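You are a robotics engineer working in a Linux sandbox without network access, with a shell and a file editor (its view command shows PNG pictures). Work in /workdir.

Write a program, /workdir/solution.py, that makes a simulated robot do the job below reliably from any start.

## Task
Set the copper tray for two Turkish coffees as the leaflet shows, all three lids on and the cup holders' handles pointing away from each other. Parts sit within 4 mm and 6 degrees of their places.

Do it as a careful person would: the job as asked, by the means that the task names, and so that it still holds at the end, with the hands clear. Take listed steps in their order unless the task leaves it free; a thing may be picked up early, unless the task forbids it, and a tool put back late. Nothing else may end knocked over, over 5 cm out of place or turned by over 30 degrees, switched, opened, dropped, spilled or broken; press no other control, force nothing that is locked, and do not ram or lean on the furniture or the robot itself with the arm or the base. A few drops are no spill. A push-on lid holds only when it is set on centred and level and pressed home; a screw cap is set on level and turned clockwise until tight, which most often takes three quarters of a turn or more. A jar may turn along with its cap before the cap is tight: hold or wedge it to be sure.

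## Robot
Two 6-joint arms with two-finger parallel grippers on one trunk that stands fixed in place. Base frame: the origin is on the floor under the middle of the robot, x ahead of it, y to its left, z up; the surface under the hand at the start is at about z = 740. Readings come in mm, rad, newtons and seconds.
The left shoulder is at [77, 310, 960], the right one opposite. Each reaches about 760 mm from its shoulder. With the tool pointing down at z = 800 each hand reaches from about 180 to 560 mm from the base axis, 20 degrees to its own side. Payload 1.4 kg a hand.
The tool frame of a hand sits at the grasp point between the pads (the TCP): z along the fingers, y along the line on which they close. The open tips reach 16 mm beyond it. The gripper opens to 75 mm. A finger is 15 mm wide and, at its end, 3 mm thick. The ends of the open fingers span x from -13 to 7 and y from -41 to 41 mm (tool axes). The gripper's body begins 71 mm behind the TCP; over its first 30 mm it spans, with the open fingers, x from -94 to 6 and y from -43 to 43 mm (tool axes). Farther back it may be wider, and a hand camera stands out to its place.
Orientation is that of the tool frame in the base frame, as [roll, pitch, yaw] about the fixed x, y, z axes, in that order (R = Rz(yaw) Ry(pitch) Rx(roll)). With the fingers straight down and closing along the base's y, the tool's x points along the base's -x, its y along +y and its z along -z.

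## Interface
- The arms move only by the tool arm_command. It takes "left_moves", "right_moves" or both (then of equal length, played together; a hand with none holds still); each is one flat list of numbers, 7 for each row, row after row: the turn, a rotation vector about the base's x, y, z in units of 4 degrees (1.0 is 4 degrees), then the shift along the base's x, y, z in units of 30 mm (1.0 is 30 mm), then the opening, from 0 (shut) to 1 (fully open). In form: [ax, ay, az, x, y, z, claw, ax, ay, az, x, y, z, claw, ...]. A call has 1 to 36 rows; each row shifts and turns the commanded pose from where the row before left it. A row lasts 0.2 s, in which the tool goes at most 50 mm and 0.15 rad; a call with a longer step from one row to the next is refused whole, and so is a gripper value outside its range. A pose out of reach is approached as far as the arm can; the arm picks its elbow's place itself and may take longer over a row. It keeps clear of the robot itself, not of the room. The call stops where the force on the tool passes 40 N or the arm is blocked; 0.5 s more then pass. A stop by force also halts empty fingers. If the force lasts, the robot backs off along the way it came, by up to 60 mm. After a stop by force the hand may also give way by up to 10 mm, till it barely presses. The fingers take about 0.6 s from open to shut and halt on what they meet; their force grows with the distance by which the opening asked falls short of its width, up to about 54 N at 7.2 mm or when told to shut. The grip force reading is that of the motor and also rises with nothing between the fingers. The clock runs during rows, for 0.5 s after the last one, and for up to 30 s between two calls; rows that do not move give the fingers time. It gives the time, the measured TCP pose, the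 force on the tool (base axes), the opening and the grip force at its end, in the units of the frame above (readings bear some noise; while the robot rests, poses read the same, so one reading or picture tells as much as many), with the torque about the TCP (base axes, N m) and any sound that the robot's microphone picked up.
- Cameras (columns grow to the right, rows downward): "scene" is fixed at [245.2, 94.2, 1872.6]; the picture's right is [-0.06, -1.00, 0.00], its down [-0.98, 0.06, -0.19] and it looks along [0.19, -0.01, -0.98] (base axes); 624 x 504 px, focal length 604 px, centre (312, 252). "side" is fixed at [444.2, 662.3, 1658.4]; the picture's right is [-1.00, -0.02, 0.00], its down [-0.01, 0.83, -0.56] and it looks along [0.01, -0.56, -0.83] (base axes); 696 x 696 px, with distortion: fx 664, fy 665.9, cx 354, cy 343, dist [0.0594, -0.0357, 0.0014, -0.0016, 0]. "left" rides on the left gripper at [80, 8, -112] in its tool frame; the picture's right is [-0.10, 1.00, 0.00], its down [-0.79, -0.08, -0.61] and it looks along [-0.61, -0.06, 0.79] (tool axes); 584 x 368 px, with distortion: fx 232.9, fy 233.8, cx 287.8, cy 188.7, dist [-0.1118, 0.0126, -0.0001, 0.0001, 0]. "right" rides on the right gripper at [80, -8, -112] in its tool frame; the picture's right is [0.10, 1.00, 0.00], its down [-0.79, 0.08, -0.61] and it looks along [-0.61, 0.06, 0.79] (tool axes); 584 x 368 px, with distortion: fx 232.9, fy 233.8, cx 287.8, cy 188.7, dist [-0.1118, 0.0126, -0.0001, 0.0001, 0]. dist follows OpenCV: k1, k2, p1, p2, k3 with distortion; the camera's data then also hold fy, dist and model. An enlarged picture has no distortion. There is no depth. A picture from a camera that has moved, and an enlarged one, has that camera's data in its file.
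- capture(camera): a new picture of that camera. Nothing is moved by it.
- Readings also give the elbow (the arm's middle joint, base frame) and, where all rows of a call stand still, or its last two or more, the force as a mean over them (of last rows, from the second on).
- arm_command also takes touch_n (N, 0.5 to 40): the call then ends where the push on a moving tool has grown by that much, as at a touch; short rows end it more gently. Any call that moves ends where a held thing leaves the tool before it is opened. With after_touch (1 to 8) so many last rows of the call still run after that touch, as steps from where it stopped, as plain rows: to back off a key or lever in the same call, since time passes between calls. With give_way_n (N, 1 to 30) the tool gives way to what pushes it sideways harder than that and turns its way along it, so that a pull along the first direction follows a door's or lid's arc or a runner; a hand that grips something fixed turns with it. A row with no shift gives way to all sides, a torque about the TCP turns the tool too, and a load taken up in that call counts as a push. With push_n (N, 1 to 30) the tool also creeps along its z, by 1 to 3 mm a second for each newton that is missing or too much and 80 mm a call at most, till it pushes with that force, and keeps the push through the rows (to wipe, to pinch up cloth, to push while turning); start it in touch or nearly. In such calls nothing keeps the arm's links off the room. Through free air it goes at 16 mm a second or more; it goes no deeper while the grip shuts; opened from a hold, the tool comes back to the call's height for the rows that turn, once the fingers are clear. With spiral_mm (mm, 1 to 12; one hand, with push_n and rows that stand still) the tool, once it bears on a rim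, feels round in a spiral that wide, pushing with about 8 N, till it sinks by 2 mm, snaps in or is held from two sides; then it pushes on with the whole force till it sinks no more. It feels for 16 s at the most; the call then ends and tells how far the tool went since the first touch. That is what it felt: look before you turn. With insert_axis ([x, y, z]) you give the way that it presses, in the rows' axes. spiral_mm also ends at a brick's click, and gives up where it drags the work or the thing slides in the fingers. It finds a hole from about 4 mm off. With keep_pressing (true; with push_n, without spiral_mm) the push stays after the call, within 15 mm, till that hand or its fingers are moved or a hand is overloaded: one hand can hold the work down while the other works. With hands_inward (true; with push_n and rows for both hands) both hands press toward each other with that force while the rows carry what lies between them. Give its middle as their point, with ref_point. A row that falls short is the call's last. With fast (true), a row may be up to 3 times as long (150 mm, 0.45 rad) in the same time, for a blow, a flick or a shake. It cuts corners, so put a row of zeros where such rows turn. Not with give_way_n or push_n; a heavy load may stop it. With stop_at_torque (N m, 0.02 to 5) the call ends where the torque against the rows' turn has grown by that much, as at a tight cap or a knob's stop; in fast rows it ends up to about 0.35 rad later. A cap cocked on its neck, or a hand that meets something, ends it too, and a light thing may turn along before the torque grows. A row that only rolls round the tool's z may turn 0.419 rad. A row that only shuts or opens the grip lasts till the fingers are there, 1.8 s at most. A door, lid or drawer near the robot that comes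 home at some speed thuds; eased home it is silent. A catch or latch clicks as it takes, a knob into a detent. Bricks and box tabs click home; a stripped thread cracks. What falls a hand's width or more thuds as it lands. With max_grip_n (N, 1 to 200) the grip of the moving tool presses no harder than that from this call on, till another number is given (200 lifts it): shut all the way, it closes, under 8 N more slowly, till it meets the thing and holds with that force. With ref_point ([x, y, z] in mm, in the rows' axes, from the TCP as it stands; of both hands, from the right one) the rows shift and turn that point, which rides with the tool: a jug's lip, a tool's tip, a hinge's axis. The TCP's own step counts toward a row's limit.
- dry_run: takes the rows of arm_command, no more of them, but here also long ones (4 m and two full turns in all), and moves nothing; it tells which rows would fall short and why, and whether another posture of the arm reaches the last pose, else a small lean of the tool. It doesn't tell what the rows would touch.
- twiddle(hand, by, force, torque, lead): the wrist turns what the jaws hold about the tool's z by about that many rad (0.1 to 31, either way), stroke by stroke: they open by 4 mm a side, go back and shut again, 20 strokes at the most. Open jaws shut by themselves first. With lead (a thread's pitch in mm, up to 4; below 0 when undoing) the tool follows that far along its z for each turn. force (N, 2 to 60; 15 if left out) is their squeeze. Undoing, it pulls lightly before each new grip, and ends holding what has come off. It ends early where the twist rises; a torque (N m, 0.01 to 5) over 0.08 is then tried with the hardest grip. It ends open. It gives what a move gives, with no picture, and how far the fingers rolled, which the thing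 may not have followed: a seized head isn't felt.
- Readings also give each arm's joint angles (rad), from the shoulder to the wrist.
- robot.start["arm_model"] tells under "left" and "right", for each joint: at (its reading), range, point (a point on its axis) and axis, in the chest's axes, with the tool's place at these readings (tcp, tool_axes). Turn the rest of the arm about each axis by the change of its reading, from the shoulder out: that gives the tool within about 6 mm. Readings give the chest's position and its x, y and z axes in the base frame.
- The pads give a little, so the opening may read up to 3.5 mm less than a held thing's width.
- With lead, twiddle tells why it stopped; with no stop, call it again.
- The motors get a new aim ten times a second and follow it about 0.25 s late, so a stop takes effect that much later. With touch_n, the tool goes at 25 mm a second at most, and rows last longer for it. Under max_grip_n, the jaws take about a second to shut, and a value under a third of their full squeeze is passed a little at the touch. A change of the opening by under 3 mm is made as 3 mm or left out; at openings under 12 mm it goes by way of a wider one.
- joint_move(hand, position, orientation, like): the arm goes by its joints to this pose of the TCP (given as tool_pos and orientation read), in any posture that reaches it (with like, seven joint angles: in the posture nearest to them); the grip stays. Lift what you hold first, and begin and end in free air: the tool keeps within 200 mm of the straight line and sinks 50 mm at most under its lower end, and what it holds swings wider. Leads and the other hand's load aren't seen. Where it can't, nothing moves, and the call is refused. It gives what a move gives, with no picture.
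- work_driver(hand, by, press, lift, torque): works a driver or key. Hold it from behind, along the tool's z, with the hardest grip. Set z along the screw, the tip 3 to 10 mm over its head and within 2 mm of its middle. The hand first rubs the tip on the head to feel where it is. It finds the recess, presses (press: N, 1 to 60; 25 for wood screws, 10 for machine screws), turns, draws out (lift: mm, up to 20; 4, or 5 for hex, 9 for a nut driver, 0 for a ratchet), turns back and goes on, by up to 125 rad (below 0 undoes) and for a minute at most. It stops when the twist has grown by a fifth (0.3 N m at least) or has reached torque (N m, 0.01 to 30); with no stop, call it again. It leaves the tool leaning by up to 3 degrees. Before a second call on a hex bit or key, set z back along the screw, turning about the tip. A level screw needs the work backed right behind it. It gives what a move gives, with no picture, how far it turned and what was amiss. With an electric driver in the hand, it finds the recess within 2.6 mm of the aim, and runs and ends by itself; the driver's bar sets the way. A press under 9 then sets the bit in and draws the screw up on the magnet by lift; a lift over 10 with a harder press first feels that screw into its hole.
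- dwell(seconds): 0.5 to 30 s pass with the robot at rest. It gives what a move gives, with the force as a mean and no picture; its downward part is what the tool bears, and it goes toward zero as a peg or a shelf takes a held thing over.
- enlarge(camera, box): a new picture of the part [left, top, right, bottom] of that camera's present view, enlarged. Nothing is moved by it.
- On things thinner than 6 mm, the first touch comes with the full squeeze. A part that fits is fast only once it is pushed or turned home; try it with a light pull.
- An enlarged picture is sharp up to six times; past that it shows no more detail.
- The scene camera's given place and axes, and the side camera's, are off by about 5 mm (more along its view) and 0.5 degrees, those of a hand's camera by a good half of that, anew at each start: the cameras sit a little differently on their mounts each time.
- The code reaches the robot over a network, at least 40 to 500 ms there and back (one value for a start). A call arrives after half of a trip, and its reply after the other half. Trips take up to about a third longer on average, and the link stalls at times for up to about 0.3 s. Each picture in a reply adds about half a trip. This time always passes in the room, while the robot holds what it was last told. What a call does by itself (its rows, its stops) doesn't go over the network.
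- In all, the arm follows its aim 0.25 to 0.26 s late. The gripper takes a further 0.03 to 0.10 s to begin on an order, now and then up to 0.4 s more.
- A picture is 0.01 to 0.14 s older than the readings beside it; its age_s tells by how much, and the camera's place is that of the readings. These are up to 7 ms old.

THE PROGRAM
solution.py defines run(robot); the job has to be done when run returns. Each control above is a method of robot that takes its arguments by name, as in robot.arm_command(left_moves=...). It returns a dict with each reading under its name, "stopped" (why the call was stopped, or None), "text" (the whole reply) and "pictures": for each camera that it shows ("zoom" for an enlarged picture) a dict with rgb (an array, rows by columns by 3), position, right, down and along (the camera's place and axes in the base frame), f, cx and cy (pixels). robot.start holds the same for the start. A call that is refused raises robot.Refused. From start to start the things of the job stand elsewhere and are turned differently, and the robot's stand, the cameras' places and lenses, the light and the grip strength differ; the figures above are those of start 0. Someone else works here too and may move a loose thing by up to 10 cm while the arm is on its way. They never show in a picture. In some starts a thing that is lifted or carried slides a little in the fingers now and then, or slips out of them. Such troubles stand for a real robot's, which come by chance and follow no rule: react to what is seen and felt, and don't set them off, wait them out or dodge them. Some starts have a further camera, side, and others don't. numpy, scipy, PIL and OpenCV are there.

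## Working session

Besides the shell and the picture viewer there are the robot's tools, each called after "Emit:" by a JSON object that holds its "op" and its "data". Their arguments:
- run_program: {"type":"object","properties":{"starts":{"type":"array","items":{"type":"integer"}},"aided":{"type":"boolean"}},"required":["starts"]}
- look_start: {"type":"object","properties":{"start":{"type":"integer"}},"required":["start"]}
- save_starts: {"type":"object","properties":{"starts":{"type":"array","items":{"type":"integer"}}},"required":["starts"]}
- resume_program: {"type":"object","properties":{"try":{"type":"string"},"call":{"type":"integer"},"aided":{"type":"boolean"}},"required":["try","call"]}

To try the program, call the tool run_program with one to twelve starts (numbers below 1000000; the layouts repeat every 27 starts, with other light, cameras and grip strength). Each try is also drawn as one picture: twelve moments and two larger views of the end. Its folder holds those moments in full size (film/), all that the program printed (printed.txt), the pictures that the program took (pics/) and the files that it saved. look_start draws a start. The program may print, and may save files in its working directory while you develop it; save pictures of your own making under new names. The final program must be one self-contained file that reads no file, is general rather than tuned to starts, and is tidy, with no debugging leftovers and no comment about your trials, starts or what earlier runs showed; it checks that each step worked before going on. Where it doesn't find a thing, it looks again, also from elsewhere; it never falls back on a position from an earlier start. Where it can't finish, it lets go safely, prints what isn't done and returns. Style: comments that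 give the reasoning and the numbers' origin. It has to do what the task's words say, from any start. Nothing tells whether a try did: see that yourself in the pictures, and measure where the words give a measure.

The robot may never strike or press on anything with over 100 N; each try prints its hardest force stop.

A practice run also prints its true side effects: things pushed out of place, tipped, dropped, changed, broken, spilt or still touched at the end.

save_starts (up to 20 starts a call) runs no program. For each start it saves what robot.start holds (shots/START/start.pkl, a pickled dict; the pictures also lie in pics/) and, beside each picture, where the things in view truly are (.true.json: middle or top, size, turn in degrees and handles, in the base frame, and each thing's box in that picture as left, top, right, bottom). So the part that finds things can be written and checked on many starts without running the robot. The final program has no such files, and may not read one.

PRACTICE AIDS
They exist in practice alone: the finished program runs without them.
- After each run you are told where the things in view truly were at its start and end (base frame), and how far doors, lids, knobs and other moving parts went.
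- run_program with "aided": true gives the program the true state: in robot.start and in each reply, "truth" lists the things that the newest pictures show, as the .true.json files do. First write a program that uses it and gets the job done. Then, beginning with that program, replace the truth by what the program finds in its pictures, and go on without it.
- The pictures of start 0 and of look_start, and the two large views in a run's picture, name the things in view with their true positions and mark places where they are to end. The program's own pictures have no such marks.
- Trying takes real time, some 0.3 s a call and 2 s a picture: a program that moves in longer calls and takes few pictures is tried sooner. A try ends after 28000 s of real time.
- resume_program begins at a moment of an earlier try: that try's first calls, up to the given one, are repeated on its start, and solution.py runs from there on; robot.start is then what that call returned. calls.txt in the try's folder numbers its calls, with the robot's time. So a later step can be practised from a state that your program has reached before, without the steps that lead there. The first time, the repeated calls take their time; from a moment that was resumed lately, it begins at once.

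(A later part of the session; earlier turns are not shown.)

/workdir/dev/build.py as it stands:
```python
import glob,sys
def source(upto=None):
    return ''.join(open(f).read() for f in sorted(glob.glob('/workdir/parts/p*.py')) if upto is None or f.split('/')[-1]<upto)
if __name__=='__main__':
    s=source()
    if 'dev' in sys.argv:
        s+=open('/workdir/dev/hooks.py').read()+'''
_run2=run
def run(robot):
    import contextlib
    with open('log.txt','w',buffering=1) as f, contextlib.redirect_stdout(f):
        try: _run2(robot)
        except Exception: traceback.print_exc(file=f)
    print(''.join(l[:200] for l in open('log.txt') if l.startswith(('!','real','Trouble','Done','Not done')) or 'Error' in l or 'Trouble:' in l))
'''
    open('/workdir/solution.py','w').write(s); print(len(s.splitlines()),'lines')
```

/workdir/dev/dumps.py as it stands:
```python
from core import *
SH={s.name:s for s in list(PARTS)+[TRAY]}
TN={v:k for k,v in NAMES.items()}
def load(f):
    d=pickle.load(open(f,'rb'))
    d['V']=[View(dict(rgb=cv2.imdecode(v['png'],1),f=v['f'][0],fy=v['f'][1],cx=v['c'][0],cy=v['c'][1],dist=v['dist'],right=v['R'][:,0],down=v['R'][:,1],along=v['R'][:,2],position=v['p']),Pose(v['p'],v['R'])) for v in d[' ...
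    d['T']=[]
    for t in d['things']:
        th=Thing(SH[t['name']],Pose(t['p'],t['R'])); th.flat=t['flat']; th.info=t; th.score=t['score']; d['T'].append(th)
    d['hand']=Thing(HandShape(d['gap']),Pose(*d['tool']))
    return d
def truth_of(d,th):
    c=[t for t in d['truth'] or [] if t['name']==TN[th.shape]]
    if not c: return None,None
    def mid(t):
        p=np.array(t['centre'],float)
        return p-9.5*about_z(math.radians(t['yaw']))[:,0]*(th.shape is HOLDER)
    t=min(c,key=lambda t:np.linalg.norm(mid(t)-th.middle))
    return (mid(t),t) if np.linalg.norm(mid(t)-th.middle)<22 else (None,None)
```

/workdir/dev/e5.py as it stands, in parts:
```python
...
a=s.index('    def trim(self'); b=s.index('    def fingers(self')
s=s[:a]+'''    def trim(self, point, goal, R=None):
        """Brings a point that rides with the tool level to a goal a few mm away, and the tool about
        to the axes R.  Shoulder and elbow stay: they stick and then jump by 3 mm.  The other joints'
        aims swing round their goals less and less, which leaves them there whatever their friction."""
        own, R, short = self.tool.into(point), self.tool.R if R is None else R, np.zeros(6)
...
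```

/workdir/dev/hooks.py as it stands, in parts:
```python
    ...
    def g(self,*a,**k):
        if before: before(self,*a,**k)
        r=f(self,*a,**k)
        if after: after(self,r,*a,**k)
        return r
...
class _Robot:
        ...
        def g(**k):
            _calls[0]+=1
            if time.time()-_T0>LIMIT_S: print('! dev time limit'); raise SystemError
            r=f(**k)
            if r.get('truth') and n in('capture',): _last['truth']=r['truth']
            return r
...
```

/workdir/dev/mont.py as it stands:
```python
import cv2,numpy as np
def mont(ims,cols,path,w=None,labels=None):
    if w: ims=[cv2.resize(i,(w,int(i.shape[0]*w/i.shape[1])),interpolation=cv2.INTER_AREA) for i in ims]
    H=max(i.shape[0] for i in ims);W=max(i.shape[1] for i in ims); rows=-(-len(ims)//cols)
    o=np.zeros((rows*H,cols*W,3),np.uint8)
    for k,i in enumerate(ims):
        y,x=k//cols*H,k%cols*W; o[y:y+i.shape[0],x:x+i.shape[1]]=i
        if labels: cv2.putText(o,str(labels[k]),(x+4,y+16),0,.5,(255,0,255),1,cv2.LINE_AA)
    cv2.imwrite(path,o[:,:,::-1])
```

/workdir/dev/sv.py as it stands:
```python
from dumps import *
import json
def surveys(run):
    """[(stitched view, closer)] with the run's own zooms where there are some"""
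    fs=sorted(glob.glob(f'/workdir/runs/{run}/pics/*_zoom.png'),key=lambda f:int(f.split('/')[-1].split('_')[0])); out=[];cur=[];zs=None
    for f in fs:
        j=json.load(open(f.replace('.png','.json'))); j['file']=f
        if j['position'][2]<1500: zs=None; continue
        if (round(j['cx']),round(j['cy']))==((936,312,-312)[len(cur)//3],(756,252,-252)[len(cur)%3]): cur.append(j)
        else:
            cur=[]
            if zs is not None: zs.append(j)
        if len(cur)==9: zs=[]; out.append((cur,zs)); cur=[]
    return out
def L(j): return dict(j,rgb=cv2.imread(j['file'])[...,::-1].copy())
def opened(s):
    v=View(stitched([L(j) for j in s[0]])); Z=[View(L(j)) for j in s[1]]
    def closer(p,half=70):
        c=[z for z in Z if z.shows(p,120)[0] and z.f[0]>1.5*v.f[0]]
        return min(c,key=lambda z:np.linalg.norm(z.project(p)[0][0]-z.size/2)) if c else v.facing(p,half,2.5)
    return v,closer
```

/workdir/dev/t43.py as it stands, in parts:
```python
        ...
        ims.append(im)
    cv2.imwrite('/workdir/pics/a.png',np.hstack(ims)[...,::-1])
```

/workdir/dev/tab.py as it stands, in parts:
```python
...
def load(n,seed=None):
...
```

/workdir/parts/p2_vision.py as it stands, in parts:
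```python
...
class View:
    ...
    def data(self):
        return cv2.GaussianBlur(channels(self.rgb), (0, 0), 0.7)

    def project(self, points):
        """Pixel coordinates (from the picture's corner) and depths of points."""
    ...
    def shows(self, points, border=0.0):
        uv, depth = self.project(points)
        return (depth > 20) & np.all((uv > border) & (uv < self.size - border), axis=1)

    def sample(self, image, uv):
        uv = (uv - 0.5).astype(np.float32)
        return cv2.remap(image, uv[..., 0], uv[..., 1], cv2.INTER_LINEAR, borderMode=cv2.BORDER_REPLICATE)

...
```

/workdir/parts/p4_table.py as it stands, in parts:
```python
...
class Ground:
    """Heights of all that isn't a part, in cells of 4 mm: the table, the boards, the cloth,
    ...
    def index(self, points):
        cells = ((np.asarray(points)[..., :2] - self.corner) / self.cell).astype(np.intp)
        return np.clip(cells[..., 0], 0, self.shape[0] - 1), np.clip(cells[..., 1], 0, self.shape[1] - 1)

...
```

Emit:
{"op": "run_program", "data": {"starts": [84,88,89,90,91,92,93], "aided": true}}

```text
start 84: the program ran to its end; ended at 1074 s after 798 calls; force stops 0; side effects: none; picture: runs/041_start84/film.png
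truly, at the start (base frame, mm): copper coffee tray middle [520.0, 67.0, 747.0], turned -90.0 degrees; metal saucer middle [420.0, 291.0, 756.0], turned -94.0 degrees; cup holder middle [400.0, 426.0, 769.0], turned -134.0 degrees; porcelain cup middle [523.0, 309.0, 770.0], turned -92.0 degrees; small cup lid middle [530.0, 390.0, 770.0], turned -98.0 degrees; small water glass middle [616.0, 438.0, 784.0], turned -63.0 degrees; metal saucer middle [394.0, -190.0, 754.0], turned 72.0 degrees; cup holder middle [404.0, -333.0, 769.0], turned -112.0 degrees; porcelain cup middle [518.0, -199.0, 770.0], turned 171.0 degrees; small cup lid middle [590.0, -314.0, 770.0], turned 104.0 degrees; small water glass middle [666.0, -266.0, 784.0], turned -164.0 degrees; footed sweet bowl middle [616.0, 311.0, 770.0], turned -92.0 degrees; large sweet lid middle [639.0, -145.0, 776.0], turned -149.0 degrees; sweets board middle [545.0, -225.0, 744.0], turned -90.0 degrees; cup board middle [520.0, 364.0, 744.0], turned -92.0 degrees
truly, at the end (base frame, mm): copper coffee tray middle [520.0, 67.0, 747.0], turned -90.0 degrees; metal saucer middle [482.0, 156.0, 752.0], turned -81.0 degrees; cup holder middle [482.0, 164.0, 769.0], turned 90.0 degrees; porcelain cup middle [482.0, 154.0, 784.0], turned -115.0 degrees; small cup lid middle [481.0, 153.0, 823.0], turned -128.0 degrees; small water glass middle [579.0, 149.0, 780.0], turned -128.0 degrees; metal saucer middle [483.0, -22.0, 752.0], turned 141.0 degrees; cup holder middle [482.0, -30.0, 769.0], turned -90.0 degrees; porcelain cup middle [484.0, -21.0, 784.0], turned -116.0 degrees; small cup lid middle [483.0, -21.0, 823.0], turned -76.0 degrees; small water glass middle [580.0, -15.0, 780.0], turned -143.0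 degrees; footed sweet bowl middle [556.0, 68.0, 766.0], turned -145.0 degrees; large sweet lid middle [556.0, 67.0, 810.0], turned -125.0 degrees
Trouble: the left arm was stopped: stopped in row 1 (left hand): the held thing left the tool; the commanded pose is now the measured one
Done: the tray is set.
real time 1282.0903384685516

start 88: the program ran to its end; ended at 956 s after 711 calls; force stops 0; side effects: none; picture: runs/041_start88/film.png
truly, at the start (base frame, mm): copper coffee tray middle [489.0, -32.0, 747.0], turned 93.0 degrees; metal saucer middle [431.0, 216.0, 756.0], turned -84.0 degrees; cup holder middle [394.0, 329.0, 769.0], turned 179.0 degrees; porcelain cup middle [638.0, 348.0, 770.0], turned -35.0 degrees; small cup lid middle [553.0, 282.0, 770.0], turned 95.0 degrees; small water glass middle [520.0, 358.0, 784.0], turned -6.0 degrees; metal saucer middle [435.0, -311.0, 756.0], turned 72.0 degrees; cup holder middle [416.0, -437.0, 769.0], turned -71.0 degrees; porcelain cup middle [546.0, -275.0, 770.0], turned -93.0 degrees; small cup lid middle [540.0, -384.0, 770.0], turned -93.0 degrees; small water glass middle [616.0, -423.0, 784.0], turned 33.0 degrees; footed sweet bowl middle [649.0, 223.0, 770.0], turned 125.0 degrees; large sweet lid middle [630.0, -261.0, 776.0], turned 131.0 degrees; sweets board middle [538.0, -329.0, 744.0], turned -93.0 degrees; cup board middle [545.0, 255.0, 744.0], turned -90.0 degrees; teal t-shirt middle [666.0, 511.0, 771.0], its own corners (two of the hem, then the upper outer ends) [[700.0, 483.0, 742.0], [642.0, 494.0, 741.0], [580.0, 479.0, 741.0], [714.0, 548.0, 741.0]], the middle of its top edge [609.0, 526.0, 762.0], 20% lying open
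truly, at the end (base frame, mm): copper coffee tray middle [489.0, -32.0, 747.0], turned 93.0 degrees; metal saucer middle [522.0, 57.0, 752.0], turned -10.0 degrees; cup holder middle [522.0, 67.0, 769.0], turned 92.0 degrees; porcelain cup middle [522.0, 57.0, 784.0], turned -130.0 degrees; small cup lid middle [521.0, 58.0, 823.0], turned -36.0 degrees; small water glass middle [426.0, 47.0, 780.0], turned 108.0 degrees; metal saucer middle [532.0, -118.0, 752.0], turned 35.0 degrees; cup holder middle [532.0, -126.0, 769.0], turned -85.0 degrees; porcelain cup middle [532.0, -116.0, 784.0], turned 141.0 degrees; small cup lid middle [531.0, -116.0, 823.0], turned -160.0 degrees; small water glass middle [436.0, -116.0, 780.0], turned -19.0 degrees; footed sweet bowl middle [454.0, -34.0, 766.0], turned 33.0 degrees; large sweet lid middle [453.0, -34.0, 810.0], turned -134.0 degrees
Trouble: the saucer or a thing near it is not where it was
Done: the tray is set.
real time 1110.6119267940521

start 89: the program ran to its end; ended at 827 s after 629 calls; force stops 0; side effects: none; picture: runs/041_start89/film.png
truly, at the start (base frame, mm): copper coffee tray middle [505.0, 65.0, 747.0], turned -90.0 degrees; metal saucer middle [453.0, 295.0, 756.0], turned -90.0 degrees; cup holder middle [348.0, 479.0, 761.0], turned 104.0 degrees; porcelain cup middle [546.0, 285.0, 770.0], turned -90.0 degrees; small cup lid middle [568.0, 395.0, 770.0], turned -170.0 degrees; small water glass middle [469.0, 444.0, 784.0], turned 103.0 degrees; metal saucer middle [388.0, -150.0, 753.0], turned 180.0 degrees; cup holder middle [388.0, -341.0, 761.0], turned -10.0 degrees; porcelain cup middle [550.0, -170.0, 770.0], turned -90.0 degrees; small cup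 lid middle [511.0, -278.0, 770.0], turned -27.0 degrees; small water glass middle [681.0, -299.0, 784.0], turned -134.0 degrees; footed sweet bowl middle [627.0, 306.0, 770.0], turned -21.0 degrees; large sweet lid middle [626.0, -133.0, 776.0], turned -170.0 degrees; sweets board middle [545.0, -225.0, 744.0], turned -90.0 degrees; cup board middle [541.0, 340.0, 744.0], turned -90.0 degrees
truly, at the end (base frame, mm): copper coffee tray middle [505.0, 65.0, 747.0], turned -90.0 degrees; metal saucer middle [468.0, -24.0, 752.0], turned -104.0 degrees; cup holder middle [467.0, 163.0, 769.0], turned 91.0 degrees; porcelain cup middle [468.0, 154.0, 784.0], turned 40.0 degrees; small cup lid middle [468.0, 153.0, 823.0], turned -57.0 degrees; small water glass middle [563.0, 146.0, 780.0], turned -98.0 degrees; metal saucer middle [467.0, 154.0, 752.0], turned 121.0 degrees; cup holder middle [468.0, -33.0, 769.0], turned -91.0 degrees; porcelain cup middle [468.0, -23.0, 784.0], turned -76.0 degrees; small cup lid middle [467.0, -22.0, 823.0], turned 178.0 degrees; small water glass middle [564.0, -16.0, 780.0], turned -144.0 degrees; footed sweet bowl middle [540.0, 65.0, 766.0], turned -53.0 degrees; large sweet lid middle [540.0, 64.0, 810.0], turned -131.0 degrees
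Done: the tray is set.
real time 956.9375007152557

start 90: the program ran to its end; ended at 1028 s after 714 calls; force stops 0; side effects: none; picture: runs/041_start90/film.png
truly, at the start (base frame, mm): copper coffee tray middle [501.0, 87.0, 747.0], turned 4.0 degrees; metal saucer middle [409.0, 300.0, 756.0], turned -150.0 degrees; cup holder middle [339.0, 451.0, 761.0], turned 175.0 degrees; porcelain cup middle [566.0, 266.0, 770.0], turned 142.0 degrees; small cup lid middle [551.0, 377.0, 770.0], turned 82.0 degrees; small water glass middle [655.0, 385.0, 784.0], turned 150.0 degrees; metal saucer middle [328.0, -169.0, 748.0], turned 29.0 degrees; cup holder middle [396.0, -300.0, 769.0], turned -40.0 degrees; porcelain cup middle [550.0, -170.0, 770.0], turned -90.0 degrees; small cup lid middle [611.0, -287.0, 770.0], turned 85.0 degrees; small water glass middle [748.0, -314.0, 761.0], turned -90.0 degrees; footed sweet bowl middle [643.0, 305.0, 770.0], turned -90.0 degrees; large sweet lid middle [654.0, -91.0, 772.0], turned -6.0 degrees; sweets board middle [545.0, -225.0, 744.0], turned -90.0 degrees; cup board middle [545.0, 355.0, 744.0], turned -90.0 degrees; teal t-shirt middle [666.0, 611.0, 771.0], its own corners (two of the hem, then the upper outer ends) [[700.0, 583.0, 742.0], [642.0, 594.0, 741.0], [580.0, 579.0, 741.0], [714.0, 648.0, 741.0]], the middle of its top edge [609.0, 626.0, 762.0], 20% lying open
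truly, at the end (base frame, mm): copper coffee tray middle [501.0, 87.0, 747.0], turned 4.0 degrees; metal saucer middle [593.0, 54.0, 752.0], turned 174.0 degrees; cup holder middle [407.0, 43.0, 769.0], turned -175.0 degrees; porcelain cup middle [592.0, 54.0, 784.0], turned 66.0 degrees; small cup lid middle [591.0, 54.0, 823.0], turned -23.0 degrees; small water glass middle [417.0, 140.0, 780.0], turned 9.0 degrees; metal saucer middle [417.0, 44.0, 752.0], turned 64.0 degrees; cup holder middle [602.0, 55.0, 769.0], turned 2.0 degrees; porcelain cup middle [415.0, 44.0, 784.0], turned 151.0 degrees; small cup lid middle [415.0, 44.0, 823.0], turned 39.0 degrees; small water glass middle [581.0, 150.0, 780.0], turned 163.0 degrees; footed sweet bowl middle [500.0, 123.0, 766.0], turned 168.0 degrees; large sweet lid middle [499.0, 122.0, 810.0], turned -34.0 degrees
Done: the tray is set.
real time 1177.0987882614136

start 91: the program ran to its end; ended at 1089 s after 681 calls; force stops 0; side effects: none; picture: runs/041_start91/film.png
truly, at the start (base frame, mm): copper coffee tray middle [505.0, 65.0, 747.0], turned -90.0 degrees; metal saucer middle [453.0, 301.0, 756.0], turned -87.0 degrees; cup holder middle [444.0, 428.0, 769.0], turned -138.0 degrees; porcelain cup middle [565.0, 279.0, 770.0], turned -87.0 degrees; small cup lid middle [564.0, 454.0, 770.0], turned -77.0 degrees; small water glass middle [639.0, 463.0, 784.0], turned 171.0 degrees; metal saucer middle [423.0, -209.0, 756.0], turned -5.0 degrees; cup holder middle [418.0, -299.0, 769.0], turned -178.0 degrees; porcelain cup middle [549.0, -145.0, 770.0], turned -70.0 degrees; small cup lid middle [529.0, -246.0, 770.0], turned -15.0 degrees; small water glass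 middle [650.0, -245.0, 784.0], turned -85.0 degrees; footed sweet bowl middle [599.0, 366.0, 770.0], turned 29.0 degrees; large sweet lid middle [639.0, -134.0, 776.0], turned -5.0 degrees; cup board middle [538.0, 352.0, 744.0], turned -87.0 degrees
truly, at the end (base frame, mm): copper coffee tray middle [505.0, 65.0, 747.0], turned -90.0 degrees; metal saucer middle [468.0, 154.0, 752.0], turned -94.0 degrees; cup holder middle [467.0, 162.0, 769.0], turned 91.0 degrees; porcelain cup middle [467.0, 153.0, 784.0], turned 69.0 degrees; small cup lid middle [467.0, 152.0, 823.0], turned 21.0 degrees; small water glass middle [564.0, 148.0, 780.0], turned 52.0 degrees; metal saucer middle [467.0, -24.0, 752.0], turned -26.0 degrees; cup holder middle [468.0, -33.0, 769.0], turned -89.0 degrees; porcelain cup middle [468.0, -23.0, 784.0], turned -53.0 degrees; small cup lid middle [468.0, -24.0, 823.0], turned 11.0 degrees; small water glass middle [564.0, -16.0, 780.0], turned -129.0 degrees; footed sweet bowl middle [542.0, 64.0, 766.0], turned -61.0 degrees; large sweet lid middle [541.0, 64.0, 810.0], turned 9.0 degrees
Done: the tray is set.
real time 1197.9867177009583

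start 92: the program ran to its end; ended at 1047 s after 772 calls; force stops 0; side effects: none; picture: runs/041_start92/film.png
truly, at the start (base frame, mm): copper coffee tray middle [505.0, 65.0, 747.0], turned -90.0 degrees; metal saucer middle [407.0, 355.0, 756.0], turned -109.0 degrees; cup holder middle [397.0, 479.0, 766.0], turned 22.0 degrees; porcelain cup middle [550.0, 300.0, 770.0], turned -90.0 degrees; small cup lid middle [558.0, 444.0, 770.0], turned -75.0 degrees; small water glass middle [677.0, 433.0, 784.0], turned -114.0 degrees; metal saucer middle [413.0, -172.0, 756.0], turned 179.0 degrees; cup holder middle [379.0, -318.0, 764.0], turned 106.0 degrees; porcelain cup middle [547.0, -144.0, 770.0], turned 36.0 degrees; small cup lid middle [550.0, -280.0, 770.0], turned -90.0 degrees; small water glass middle [639.0, -305.0, 784.0], turned -166.0 degrees; footed sweet bowl middle [643.0, 305.0, 770.0], turned -90.0 degrees; large sweet lid middle [647.0, -185.0, 776.0], turned -166.0 degrees; cup board middle [545.0, 355.0, 744.0], turned -90.0 degrees; sweets board middle [545.0, -225.0, 744.0], turned -90.0 degrees
truly, at the end (base frame, mm): copper coffee tray middle [505.0, 65.0, 747.0], turned -90.0 degrees; metal saucer middle [468.0, -25.0, 752.0], turned -147.0 degrees; cup holder middle [467.0, 163.0, 769.0], turned 89.0 degrees; porcelain cup middle [467.0, 152.0, 784.0], turned 55.0 degrees; small cup lid middle [467.0, 152.0, 823.0], turned 40.0 degrees; small water glass middle [564.0, 147.0, 780.0], turned -154.0 degrees; metal saucer middle [467.0, 153.0, 752.0], turned -54.0 degrees; cup holder middle [469.0, -33.0, 769.0], turned -89.0 degrees; porcelain cup middle [468.0, -22.0, 784.0], turned 38.0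 degrees; small cup lid middle [468.0, -22.0, 823.0], turned -57.0 degrees; small water glass middle [564.0, -16.0, 780.0], turned 165.0 degrees; footed sweet bowl middle [541.0, 66.0, 766.0], turned -152.0 degrees; large sweet lid middle [541.0, 66.0, 810.0], turned 164.0 degrees
Trouble: the left arm was stopped: stopped in row 9 (left hand): the held thing left the tool; the commanded pose is now the measured one
Trouble: the left arm was stopped: stopped in row 6 (left hand): the held thing left the tool; the commanded pose is now the measured one
Done: the tray is set.
real time 1207.8405900001526

start 93: the program ran to its end; ended at 1241 s after 878 calls; force stops 0; side effects: none; picture: runs/041_start93/film.png
truly, at the start (base frame, mm): copper coffee tray middle [509.0, -30.0, 747.0], turned -93.0 degrees; metal saucer middle [438.0, 224.0, 756.0], turned 121.0 degrees; cup holder middle [395.0, 405.0, 763.0], turned 61.0 degrees; porcelain cup middle [565.0, 234.0, 770.0], turned 176.0 degrees; small cup lid middle [558.0, 341.0, 770.0], turned -60.0 degrees; small water glass middle [653.0, 295.0, 784.0], turned -109.0 degrees; metal saucer middle [389.0, -263.0, 753.0], turned -120.0 degrees; cup holder middle [376.0, -387.0, 763.0], turned -128.0 degrees; porcelain cup middle [550.0, -270.0, 770.0], turned -90.0 degrees; small cup lid middle [522.0, -393.0, 770.0], turned -106.0 degrees; small water glass middle [668.0, -411.0, 784.0], turned 14.0 degrees; footed sweet bowl middle [633.0, 216.0, 770.0], turned -91.0 degrees; large sweet lid middle [652.0, -304.0, 776.0], turned 151.0 degrees; cup board middle [536.0, 268.0, 744.0], turned -91.0 degrees; sweets board middle [545.0, -325.0, 744.0], turned -90.0 degrees; teal t-shirt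 middle [666.0, 511.0, 771.0], its own corners (two of the hem, then the upper outer ends) [[700.0, 483.0, 742.0], [642.0, 494.0, 741.0], [580.0, 479.0, 741.0], [714.0, 548.0, 741.0]], the middle of its top edge [609.0, 526.0, 762.0], 20% lying open
truly, at the end (base frame, mm): copper coffee tray middle [509.0, -30.0, 747.0], turned -93.0 degrees; metal saucer middle [468.0, -116.0, 752.0], turned 156.0 degrees; cup holder middle [478.0, 68.0, 769.0], turned 83.0 degrees; porcelain cup middle [477.0, 58.0, 784.0], turned -53.0 degrees; small cup lid middle [477.0, 57.0, 823.0], turned 51.0 degrees; small water glass middle [573.0, 48.0, 780.0], turned -161.0 degrees; metal saucer middle [477.0, 60.0, 752.0], turned 42.0 degrees; cup holder middle [467.0, -124.0, 769.0], turned -94.0 degrees; porcelain cup middle [467.0, -115.0, 784.0], turned -97.0 degrees; small cup lid middle [467.0, -116.0, 823.0], turned -101.0 degrees; small water glass middle [562.0, -115.0, 780.0], turned -25.0 degrees; footed sweet bowl middle [544.0, -32.0, 766.0], turned -164.0 degrees; large sweet lid middle [543.0, -32.0, 810.0], turned 142.0 degrees
Trouble: the bowl lid or a thing near it is not where it was
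Trouble: the saucer or a thing near it is not where it was
Trouble: the saucer or a thing near it is not where it was
Trouble: the saucer or a thing near it is not where it was
Trouble: the cup lid or a thing near it is not where it was
Done: the tray is set.
real time 1437.6137928962708
```

```bash
cd /workdir; cat dev/t51.py; python dev/t51.py 041; grep -h NEST runs/041*/log.txt | sort -u | awk '{k=$2" "$3; a[k]=a[k]" "$NF} END{for(k in a)print k,a[k]}' | cut -c1-330; grep -v "^      =\|sits\|TOP\|NEST" runs/041_start93/log.txt | grep -B4 -A3 "Trouble: the saucer" | sed 's/^SURVEY \(c[0-9]*\) .*\(saucer\[[^;]*;\).*\(saucer\[[^;]*;\).*/SURVEY \1 \2 \3/' | cut -c1-220
```

```text
from core import *
import re
D={}
for f in sorted(sum((glob.glob(f'/workdir/runs/{a}*/log.txt') for a in sys.argv[1:]),[])):
    last={}
    for l in open(f):
        m=re.match(r'   TOP (.*) (\S+) est \[(.*?)\] true \[(.*?)\] view \[(.*?)\]',l)
        if m: last[m.group(1),m.group(2)]=[np.array(m.group(k).split(),float) for k in (3,4,5)]
    for (n,r),v in last.items(): D.setdefault(n,[]).append(np.r_[v[0],v[1],v[2]])
for n,v in D.items():
    v=np.array(v); d=v[:,:2]-v[:,2:4]; u=unit(v[:,4:6]); t=np.linalg.norm(v[:,2:4],axis=1)
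    print(n,len(v),'true mean %.1f max %.1f'%(t.mean(),t.max()),'est max %.1f'%np.linalg.norm(v[:,:2],axis=1).max(),'err rms',np.sqrt((d**2).mean(0)),'along %.2f'%(d*u).sum(1).mean())
bowl 7 true mean 0.7 max 1.5 est max 1.7 err rms [0.8  0.31] along 0.03
bowl lid 7 true mean 0.9 max 1.8 est max 2.7 err rms [0.42 0.5 ] along -0.43
glass 14 true mean 1.4 max 2.3 est max 1.9 err rms [0.63 0.81] along -0.59
saucer 14 true mean 1.6 max 2.4 est max 2.6 err rms [0.91 1.07] along -0.49
holder 14 true mean 1.1 max 2.6 est max 2.2 err rms [0.99 1.06] along -0.23
cup 14 true mean 1.3 max 2.3 est max 2.4 err rms [1.03 1.15] along -0.28
cup lid 14 true mean 1.5 max 3.2 est max 1.7 err rms [0.84 0.93] along -0.35
cup_lid True  0.85/0.85/81 0.85/0.87/85 0.86/0.80/74 0.86/0.81/85 0.86/0.85/77 0.87/0.87/76 0.88/0.83/81 0.88/0.83/82 0.88/0.87/90 0.88/0.88/85 0.88/0.88/86 0.89/0.86/83 0.89/0.88/82 0.91/0.88/87 0.91/0.90/86
cup False  0.16/0.07/-57 0.19/0.17/-62 0.20/0.08/-58 0.20/0.09/-44 0.20/0.14/-51 0.21/0.08/-59 0.21/0.12/-50 0.22/0.09/-52 0.25/0.12/-40 0.26/0.10/-49 0.27/0.19/-39 0.31/0.00/-17 0.38/0.24/-26 0.41/0.27/-22
cup True  0.63/0.76/10 0.68/0.74/40 0.70/0.80/40 0.71/0.74/31 0.76/0.86/47 0.76/0.89/49 0.77/0.84/48 0.79/0.87/53 0.79/0.88/53 0.80/0.91/51 0.81/0.77/14 0.81/0.89/51 0.82/0.88/52 0.83/0.84/46 0.87/0.91/57
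bowl_lid True  0.75/0.65/71 0.76/0.65/72 0.76/0.65/73 0.76/0.66/71 0.77/0.68/73 0.79/0.79/77 0.80/0.76/76 0.80/0.77/77 0.81/0.77/76 0.81/0.77/78 0.81/0.80/79 0.81/0.84/80 0.82/0.78/81 0.82/0.79/79 0.82/0.79/81 0.82/0.85/82 0.84/0.75/85 0.84/0.76/87 0.85/0.77/87 0.85/0.78/88 0.85/0.78/89 0.86/0.77/87 0.86/0.79/86 0.87/0.79/87 0.8
cup_lid False  0.47/0.10/-5 0.51/0.00/-18 0.52/0.00/-10 0.52/0.00/-25 0.52/0.00/-27 0.53/0.00/-16 0.54/0.00/-18 0.54/0.00/-22 0.54/0.00/-31 0.54/0.00/-9 0.55/0.00/-21 0.55/0.01/-19 0.56/0.00/-16 0.56/0.00/-34 0.58/0.00/-22
holder False  0.00/0.00/-87 0.06/0.00/-92 0.07/0.00/-91 0.14/0.01/-82 0.16/0.00/-82 0.16/0.01/-76 0.16/0.01/-77 0.16/0.01/-80 0.16/0.01/-81 0.16/0.01/-82 0.17/0.00/-82 0.17/0.01/-78 0.17/0.01/-79 0.17/0.02/-80 0.20/0.00/-68
holder True  0.75/0.67/57 0.75/0.79/67 0.76/0.83/70 0.78/0.74/76 0.81/0.79/77 0.81/0.83/75 0.84/0.82/81 0.84/0.85/88 0.85/0.85/90 0.86/0.84/77 0.87/0.85/75 0.87/0.87/92 0.91/0.90/73
bowl_lid False  0.41/0.02/-25 0.42/0.03/-19 0.46/0.06/-18 0.46/0.07/-25 0.54/0.07/1 0.54/0.09/-6 0.64/0.18/17 0.65/0.01/-6
PUT c290 glass ok [-0.8  1.3  0. ] tilt 0.0 score 0.75 yaw 0.0
CHOOSE c298 t457 saucer [440.8 224.2 747.9] left cost 4.4 lean 53 saucer+ None
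   L57 c301 eye [-0.2  0.9  0. ] [-0.5 -0.5 -0.7] | saucer[-3.6 -4.   0. ][-0.   0.   0.2] | tray:0.10/301 saucer:0.53/139 cup:0.55/42 holder:0.57/78
   L58 c301 eye [ 1.1 -0.1  4.8] [-0.3 -1.2  0.5] | saucer[  4.6 -11.3   0. ][ 0. -0. -0.] | tray:0.42/303 saucer:0.20/141 cup:0.18/45 holder:0.56/79
Trouble: the saucer or a thing near it is not where it was
   fingers 18.0 gap 17.6
SURVEY c327 t489 tray [509.4 -32.9 740. ] -94 saucer[386, -266, 753] 0.88/0.91 T13; cup[551, -277, 763] 0.85/0.91; cup lid[522, -402, 763] 0.82/0.81; bowl lid[543, -34, 811] 0.76/0.65; cup[570, 235, 763] 0.76/0.86; holde
CHOOSE c327 t490 saucer [439.6 224.2 752.1] left cost 4.2 lean 51 saucer+ None
--
   L68 c366 eye [-0.8  0.1  0.1] [ 0.1  0.  -0. ] | saucer[ 0.5 -0.3  0. ][ 0. -0.  0.] | tray:0.57/107 cup:0.29/108 bowl lid:0.32/11 bowl:0.56/38 glass:0.46/91 saucer:0.58/118
PUT c366 saucer ok [ 1.7 -2.2  0. ] tilt 0.0 score 0.58 yaw 0.0
CHOOSE c366 t545 saucer [ 386.1 -266.4  753.4] right cost 4.7 lean 41 saucer- None
   L69 c371 eye [0.1 1.6 2.3] [ 0.4  0.1 -0.2] | saucer[-1.2 -1.1  0.9][0.3 1.4 0.1] | tray:0.39/160 saucer:0.29/127 cup:0.47/17 cup lid:0.70/121 holder:0.69/130 saucer:0.46/86
Trouble: the saucer or a thing near it is not where it was
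   fingers 18.0 gap 18.0
SURVEY c397 t584 tray [509.7 -32.9 740. ] -94 cup[551, -277, 763] 0.85/0.91; cup lid[522, -402, 763] 0.82/0.81; bowl lid[543, -34, 811] 0.76/0.64; cup[570, 235, 763] 0.75/0.86; holder[378, -383, 765] 0.80/0.79 T15; cup l
CHOOSE c397 t584 saucer [ 386.1 -266.3  753.5] right cost 4.7 lean 45 saucer- None
   L70 c400 eye [0.7 0.3 0.9] [ 0.3  0.4 -0.5] | saucer[-0.4 -1.7  0.4][0.3 1.8 0.1] | tray:0.31/170 cup:0.53/47 cup lid:0.71/127 holder:0.73/106 saucer:0.39/110 saucer:0.19/141
Trouble: the saucer or a thing near it is not where it was
   fingers 18.0 gap 18.0
SURVEY c426 t620 tray [509.7 -32.9 740. ] -94 cup[551, -277, 763] 0.85/0.91; cup lid[522, -402, 763] 0.82/0.80; bowl lid[543, -34, 811] 0.75/0.64; cup[570, 235, 763] 0.75/0.86; holder[378, -383, 765] 0.80/0.79 T15; cup l
CHOOSE c426 t620 saucer [ 386.1 -266.4  753.5] right cost 5.1 lean 40 saucer- None
```

```bash
cd /workdir; grep SURVEY runs/041_start93/log.txt | head -2 | cut -c1-700; cat > dev/t65.py <<'E'
from sv import *
v,c=opened(surveys(sys.argv[1])[int(sys.argv[2])]); g=Ground(v)
points=np.c_[g.x.ravel(),g.y.ravel(),np.full(g.x.size,744)]
uv=v.project(points)[0].reshape(*g.shape,2); im=v.sample(v.rgb,uv); data=v.sample(cv2.blur(v.data,(5,5)),uv)
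shown=v.shows(points,3).reshape(g.shape); middle = shown & (g.x > 200) & (g.x < 700) & (np.abs(g.y) < 500)
green=np.percentile(data[middle,1],55)-data[...,1]
h=np.clip((g.heights-740)*12,0,255).astype(np.uint8)
G=np.clip(green*255,0,255).astype(np.uint8)
print([round(float(green[g.index([x,y])]),2) for x,y in ((500,300),(480,-330),(300,0),(666,511))])
out=np.vstack([im[::-1,::-1],np.dstack([G]*3)[::-1,::-1],np.dstack([h]*3)[::-1,::-1]])
cv2.imwrite('/workdir/pics/a.png',cv2.resize(out[...,::-1],None,fx=1.5,fy=1.5))
E
cd dev; python t65.py 041_start93 0
```

```text
SURVEY c25 t87 tray [509.5 -33.  740. ] -94 saucer[386, -266, 754] 0.87/0.91 T14; saucer[440, 224, 752] 0.75/0.73 T2; cup[551, -277, 763] 0.82/0.91; cup lid[522, -402, 763] 0.82/0.81; bowl lid[654, -312, 768] 0.79/0.59; cup[570, 235, 763] 0.76/0.86; holder[377, -383, 765] 0.80/0.80 T15; cup lid[564, 343, 763] 0.72/0.77; bowl[639, 216, 762] 0.69/0.63; glass[660, 296, 776] 0.68/0.55; glass[670, -421, 776] 0.74/0.68; holder[392, 400, 766] 0.71/0.62 T17 MISSING []
SURVEY c157 t256 tray [509.5 -33.  740. ] -94 saucer[386, -266, 753] 0.87/0.91 T14; saucer[441, 224, 748] 0.74/0.73; cup[551, -277, 763] 0.82/0.91; cup lid[522, -402, 763] 0.82/0.81; bowl lid[654, -312, 768] 0.78/0.58; cup[570, 235, 763] 0.75/0.86; holder[378, -384, 765] 0.81/0.81 T15; cup lid[564, 343, 763] 0.72/0.77; bowl[545, -35, 766] 0.81/0.77; glass[660, 296, 776] 0.67/0.54; glass[670, -421, 776] 0.75/0.69; holder[391, 400, 766] 0.73/0.66 T17 MISSING []
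[0.12, 0.32, 0.1, 0.78]
```

View /workdir/pics/a.png

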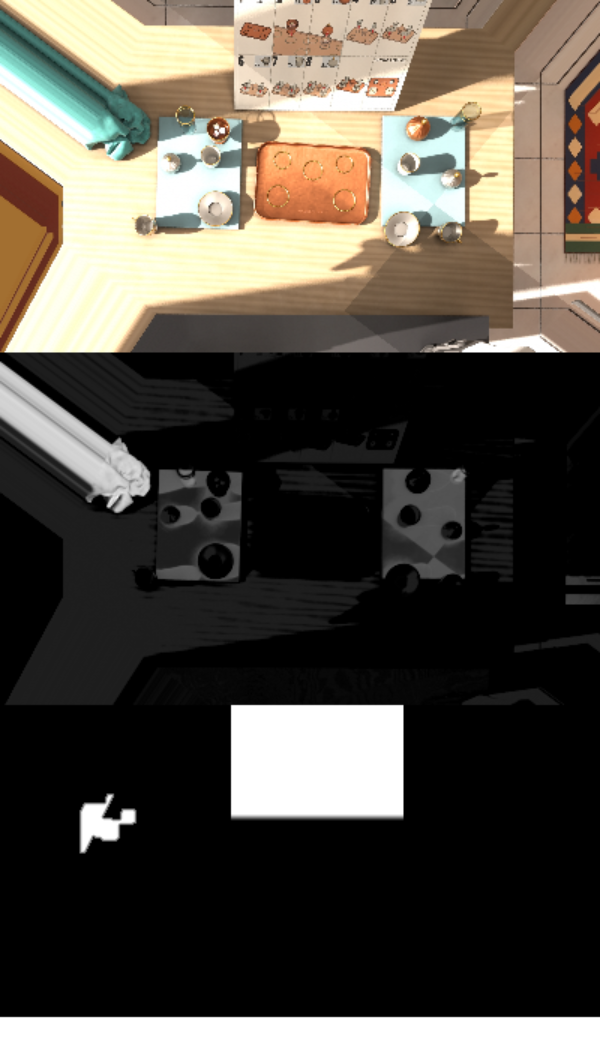

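Emit:
{"op": "save_starts", "data": {"starts": [200,201,202,203,204,205,206,207,208,209,210,211,212,213,214,215,216,217,218,219]}}

```text
shots/200: start.pkl, pics/000_scene.true.json, pics/000_right.true.json, pics/000_left.true.json, pics/000_side.true.json
shots/201: start.pkl, pics/000_scene.true.json, pics/000_right.true.json, pics/000_left.true.json, pics/000_side.true.json
shots/202: start.pkl, pics/000_scene.true.json, pics/000_right.true.json, pics/000_left.true.json, pics/000_side.true.json
shots/203: start.pkl, pics/000_scene.true.json, pics/000_right.true.json, pics/000_left.true.json, pics/000_side.true.json
shots/204: start.pkl, pics/000_scene.true.json, pics/000_right.true.json, pics/000_left.true.json, pics/000_side.true.json
shots/205: start.pkl, pics/000_scene.true.json, pics/000_right.true.json, pics/000_left.true.json, pics/000_side.true.json
shots/206: start.pkl, pics/000_scene.true.json, pics/000_right.true.json, pics/000_left.true.json, pics/000_side.true.json
shots/207: start.pkl, pics/000_scene.true.json, pics/000_right.true.json, pics/000_left.true.json, pics/000_side.true.json
shots/208: start.pkl, pics/000_scene.true.json, pics/000_right.true.json, pics/000_left.true.json, pics/000_side.true.json
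shots/209: start.pkl, pics/000_scene.true.json, pics/000_right.true.json, pics/000_left.true.json, pics/000_side.true.json
shots/210: start.pkl, pics/000_scene.true.json, pics/000_right.true.json, pics/000_left.true.json, pics/000_side.true.json
shots/211: start.pkl, pics/000_scene.true.json, pics/000_right.true.json, pics/000_left.true.json, pics/000_side.true.json
shots/212: start.pkl, pics/000_scene.true.json, pics/000_right.true.json, pics/000_left.true.json, pics/000_side.true.json
shots/213: start.pkl, pics/000_scene.true.json, pics/000_right.true.json, pics/000_left.true.json, pics/000_side.true.json
shots/214: start.pkl, pics/000_scene.true.json, pics/000_right.true.json, pics/000_left.true.json, pics/000_side.true.json
shots/215: start.pkl, pics/000_scene.true.json, pics/000_right.true.json, pics/000_left.true.json, pics/000_side.true.json
shots/216: start.pkl, pics/000_scene.true.json, pics/000_right.true.json, pics/000_left.true.json, pics/000_side.true.json
shots/217: start.pkl, pics/000_scene.true.json, pics/000_right.true.json, pics/000_left.true.json, pics/000_side.true.json
shots/218: start.pkl, pics/000_scene.true.json, pics/000_right.true.json, pics/000_left.true.json, pics/000_side.true.json
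shots/219: start.pkl, pics/000_scene.true.json, pics/000_right.true.json, pics/000_left.true.json, pics/000_side.true.json
```

Emit:
{"op": "save_starts", "data": {"starts": [93,220,221,222,223,224,225,226,227,228,229,230,231,232,233,234,235,236,237,238]}}

```text
shots/93: start.pkl, pics/000_scene.true.json, pics/000_right.true.json, pics/000_left.true.json, pics/000_side.true.json
shots/220: start.pkl, pics/000_scene.true.json, pics/000_right.true.json, pics/000_left.true.json, pics/000_side.true.json
shots/221: start.pkl, pics/000_scene.true.json, pics/000_right.true.json, pics/000_left.true.json, pics/000_side.true.json
shots/222: start.pkl, pics/000_scene.true.json, pics/000_right.true.json, pics/000_left.true.json, pics/000_side.true.json
shots/223: start.pkl, pics/000_scene.true.json, pics/000_right.true.json, pics/000_left.true.json, pics/000_side.true.json
shots/224: start.pkl, pics/000_scene.true.json, pics/000_right.true.json, pics/000_left.true.json, pics/000_side.true.json
shots/225: start.pkl, pics/000_scene.true.json, pics/000_right.true.json, pics/000_left.true.json, pics/000_side.true.json
shots/226: start.pkl, pics/000_scene.true.json, pics/000_right.true.json, pics/000_left.true.json, pics/000_side.true.json
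shots/227: start.pkl, pics/000_scene.true.json, pics/000_right.true.json, pics/000_left.true.json, pics/000_side.true.json
shots/228: start.pkl, pics/000_scene.true.json, pics/000_right.true.json, pics/000_left.true.json, pics/000_side.true.json
shots/229: start.pkl, pics/000_scene.true.json, pics/000_right.true.json, pics/000_left.true.json, pics/000_side.true.json
shots/230: start.pkl, pics/000_scene.true.json, pics/000_right.true.json, pics/000_left.true.json, pics/000_side.true.json
shots/231: start.pkl, pics/000_scene.true.json, pics/000_right.true.json, pics/000_left.true.json, pics/000_side.true.json
shots/232: start.pkl, pics/000_scene.true.json, pics/000_right.true.json, pics/000_left.true.json, pics/000_side.true.json
shots/233: start.pkl, pics/000_scene.true.json, pics/000_right.true.json, pics/000_left.true.json, pics/000_side.true.json
shots/234: start.pkl, pics/000_scene.true.json, pics/000_right.true.json, pics/000_left.true.json, pics/000_side.true.json
shots/235: start.pkl, pics/000_scene.true.json, pics/000_right.true.json, pics/000_left.true.json, pics/000_side.true.json
shots/236: start.pkl, pics/000_scene.true.json, pics/000_right.true.json, pics/000_left.true.json, pics/000_side.true.json
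shots/237: start.pkl, pics/000_scene.true.json, pics/000_right.true.json, pics/000_left.true.json, pics/000_side.true.json
shots/238: start.pkl, pics/000_scene.true.json, pics/000_right.true.json, pics/000_left.true.json, pics/000_side.true.json
```

```bash
cd /workdir; ls shots | sort -n | tr '\n' ' '; ls shots/200 shots/200/pics; cat dev/core.py | head -50
```

```text
0 1 2 3 4 5 6 7 8 9 10 11 12 13 14 15 16 17 18 19 20 21 22 23 24 25 26 27 28 29 30 31 32 33 34 35 36 37 38 39 93 200 201 202 203 204 205 206 207 208 209 210 211 212 213 214 215 216 217 218 219 220 221 222 223 224 225 226 227 228 229 230 231 232 233 234 235 236 237 238 shots/200:
pics
start.pkl

shots/200/pics:
000_left.json
000_left.png
000_left.true.json
000_right.json
000_right.png
000_right.true.json
000_scene.json
000_scene.png
000_scene.true.json
000_side.json
000_side.png
000_side.true.json
import sys,pickle,glob,time; sys.path.insert(0,'/workdir/dev')
import build as _b
for _f in sorted(glob.glob('/workdir/parts/p*.py')): exec(compile(open(_f).read(),_f,'exec'),globals())
from mont import mont
np.set_printoptions(precision=2,suppress=True,linewidth=170)
NAMES={'metal saucer':SAUCER,'cup holder':HOLDER,'porcelain cup':CUP,'small cup lid':CUP_LID,'small water glass':GLASS,'footed sweet bowl':BOWL,'large sweet lid':BOWL_LID,'copper coffee tray':TRAY}
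def from_truth(t):
    sh=NAMES[t['name']]; R=about_z(np.radians(t['yaw'])); c=np.array(t['centre'])
    if sh is TRAY: return Thing(sh,Pose([c[0],c[1],740],R))
    if sh is HOLDER: c=c-R[:,0]*9.5
    return Thing(sh,Pose(c-[0,0,sh.height/2] if t['tilt'] else [c[0],c[1],t['foot_top_z'][0]],R))
def draw(view,things,screens=(),k=1,step=2.0,im=None):
    im=cv2.resize(view.rgb,None,fx=k,fy=k,interpolation=cv2.INTER_CUBIC) if im is None else im
    for t in things:
        rows=t.edges(view.pose.p,step,screens)
        if not len(rows): continue
        uv,n,sc,_=view.across(rows); uv=uv+n*(rows[:,10]*sc*(rows[:,9]==PLAIN))[:,None]
        for (u,v),kind,ok in zip(uv*k,rows[:,9],view.shows(rows[:,:3])):
            if ok: cv2.circle(im,(int((u-.5)*16),int((v-.5)*16)),14,[(0,255,0),(0,0,255),(255,0,255)][int(kind)],-1,cv2.LINE_AA,4)
    return im
```

```bash
cd /workdir; python - <<'E'
import cv2,numpy as np,json
ims=[]
for s in [93]+list(range(200,239)):
    im=cv2.imread(f'shots/{s}/pics/000_scene.png'); im=cv2.resize(im,(208,168),interpolation=cv2.INTER_AREA); cv2.putText(im,str(s),(3,160),0,.5,(0,0,255),2); ims.append(im)
cv2.imwrite('pics/a.png',np.vstack([np.hstack(ims[i:i+8]) for i in range(0,40,8)]))
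print([ (t['name'],t) for t in json.load(open('shots/93/pics/000_scene.true.json')) if 'board' in t['name']][:1])
E
```

```text
Traceback (most recent call last):
  File "<stdin>", line 6, in <module>
TypeError: string indices must be integers, not 'str'
```

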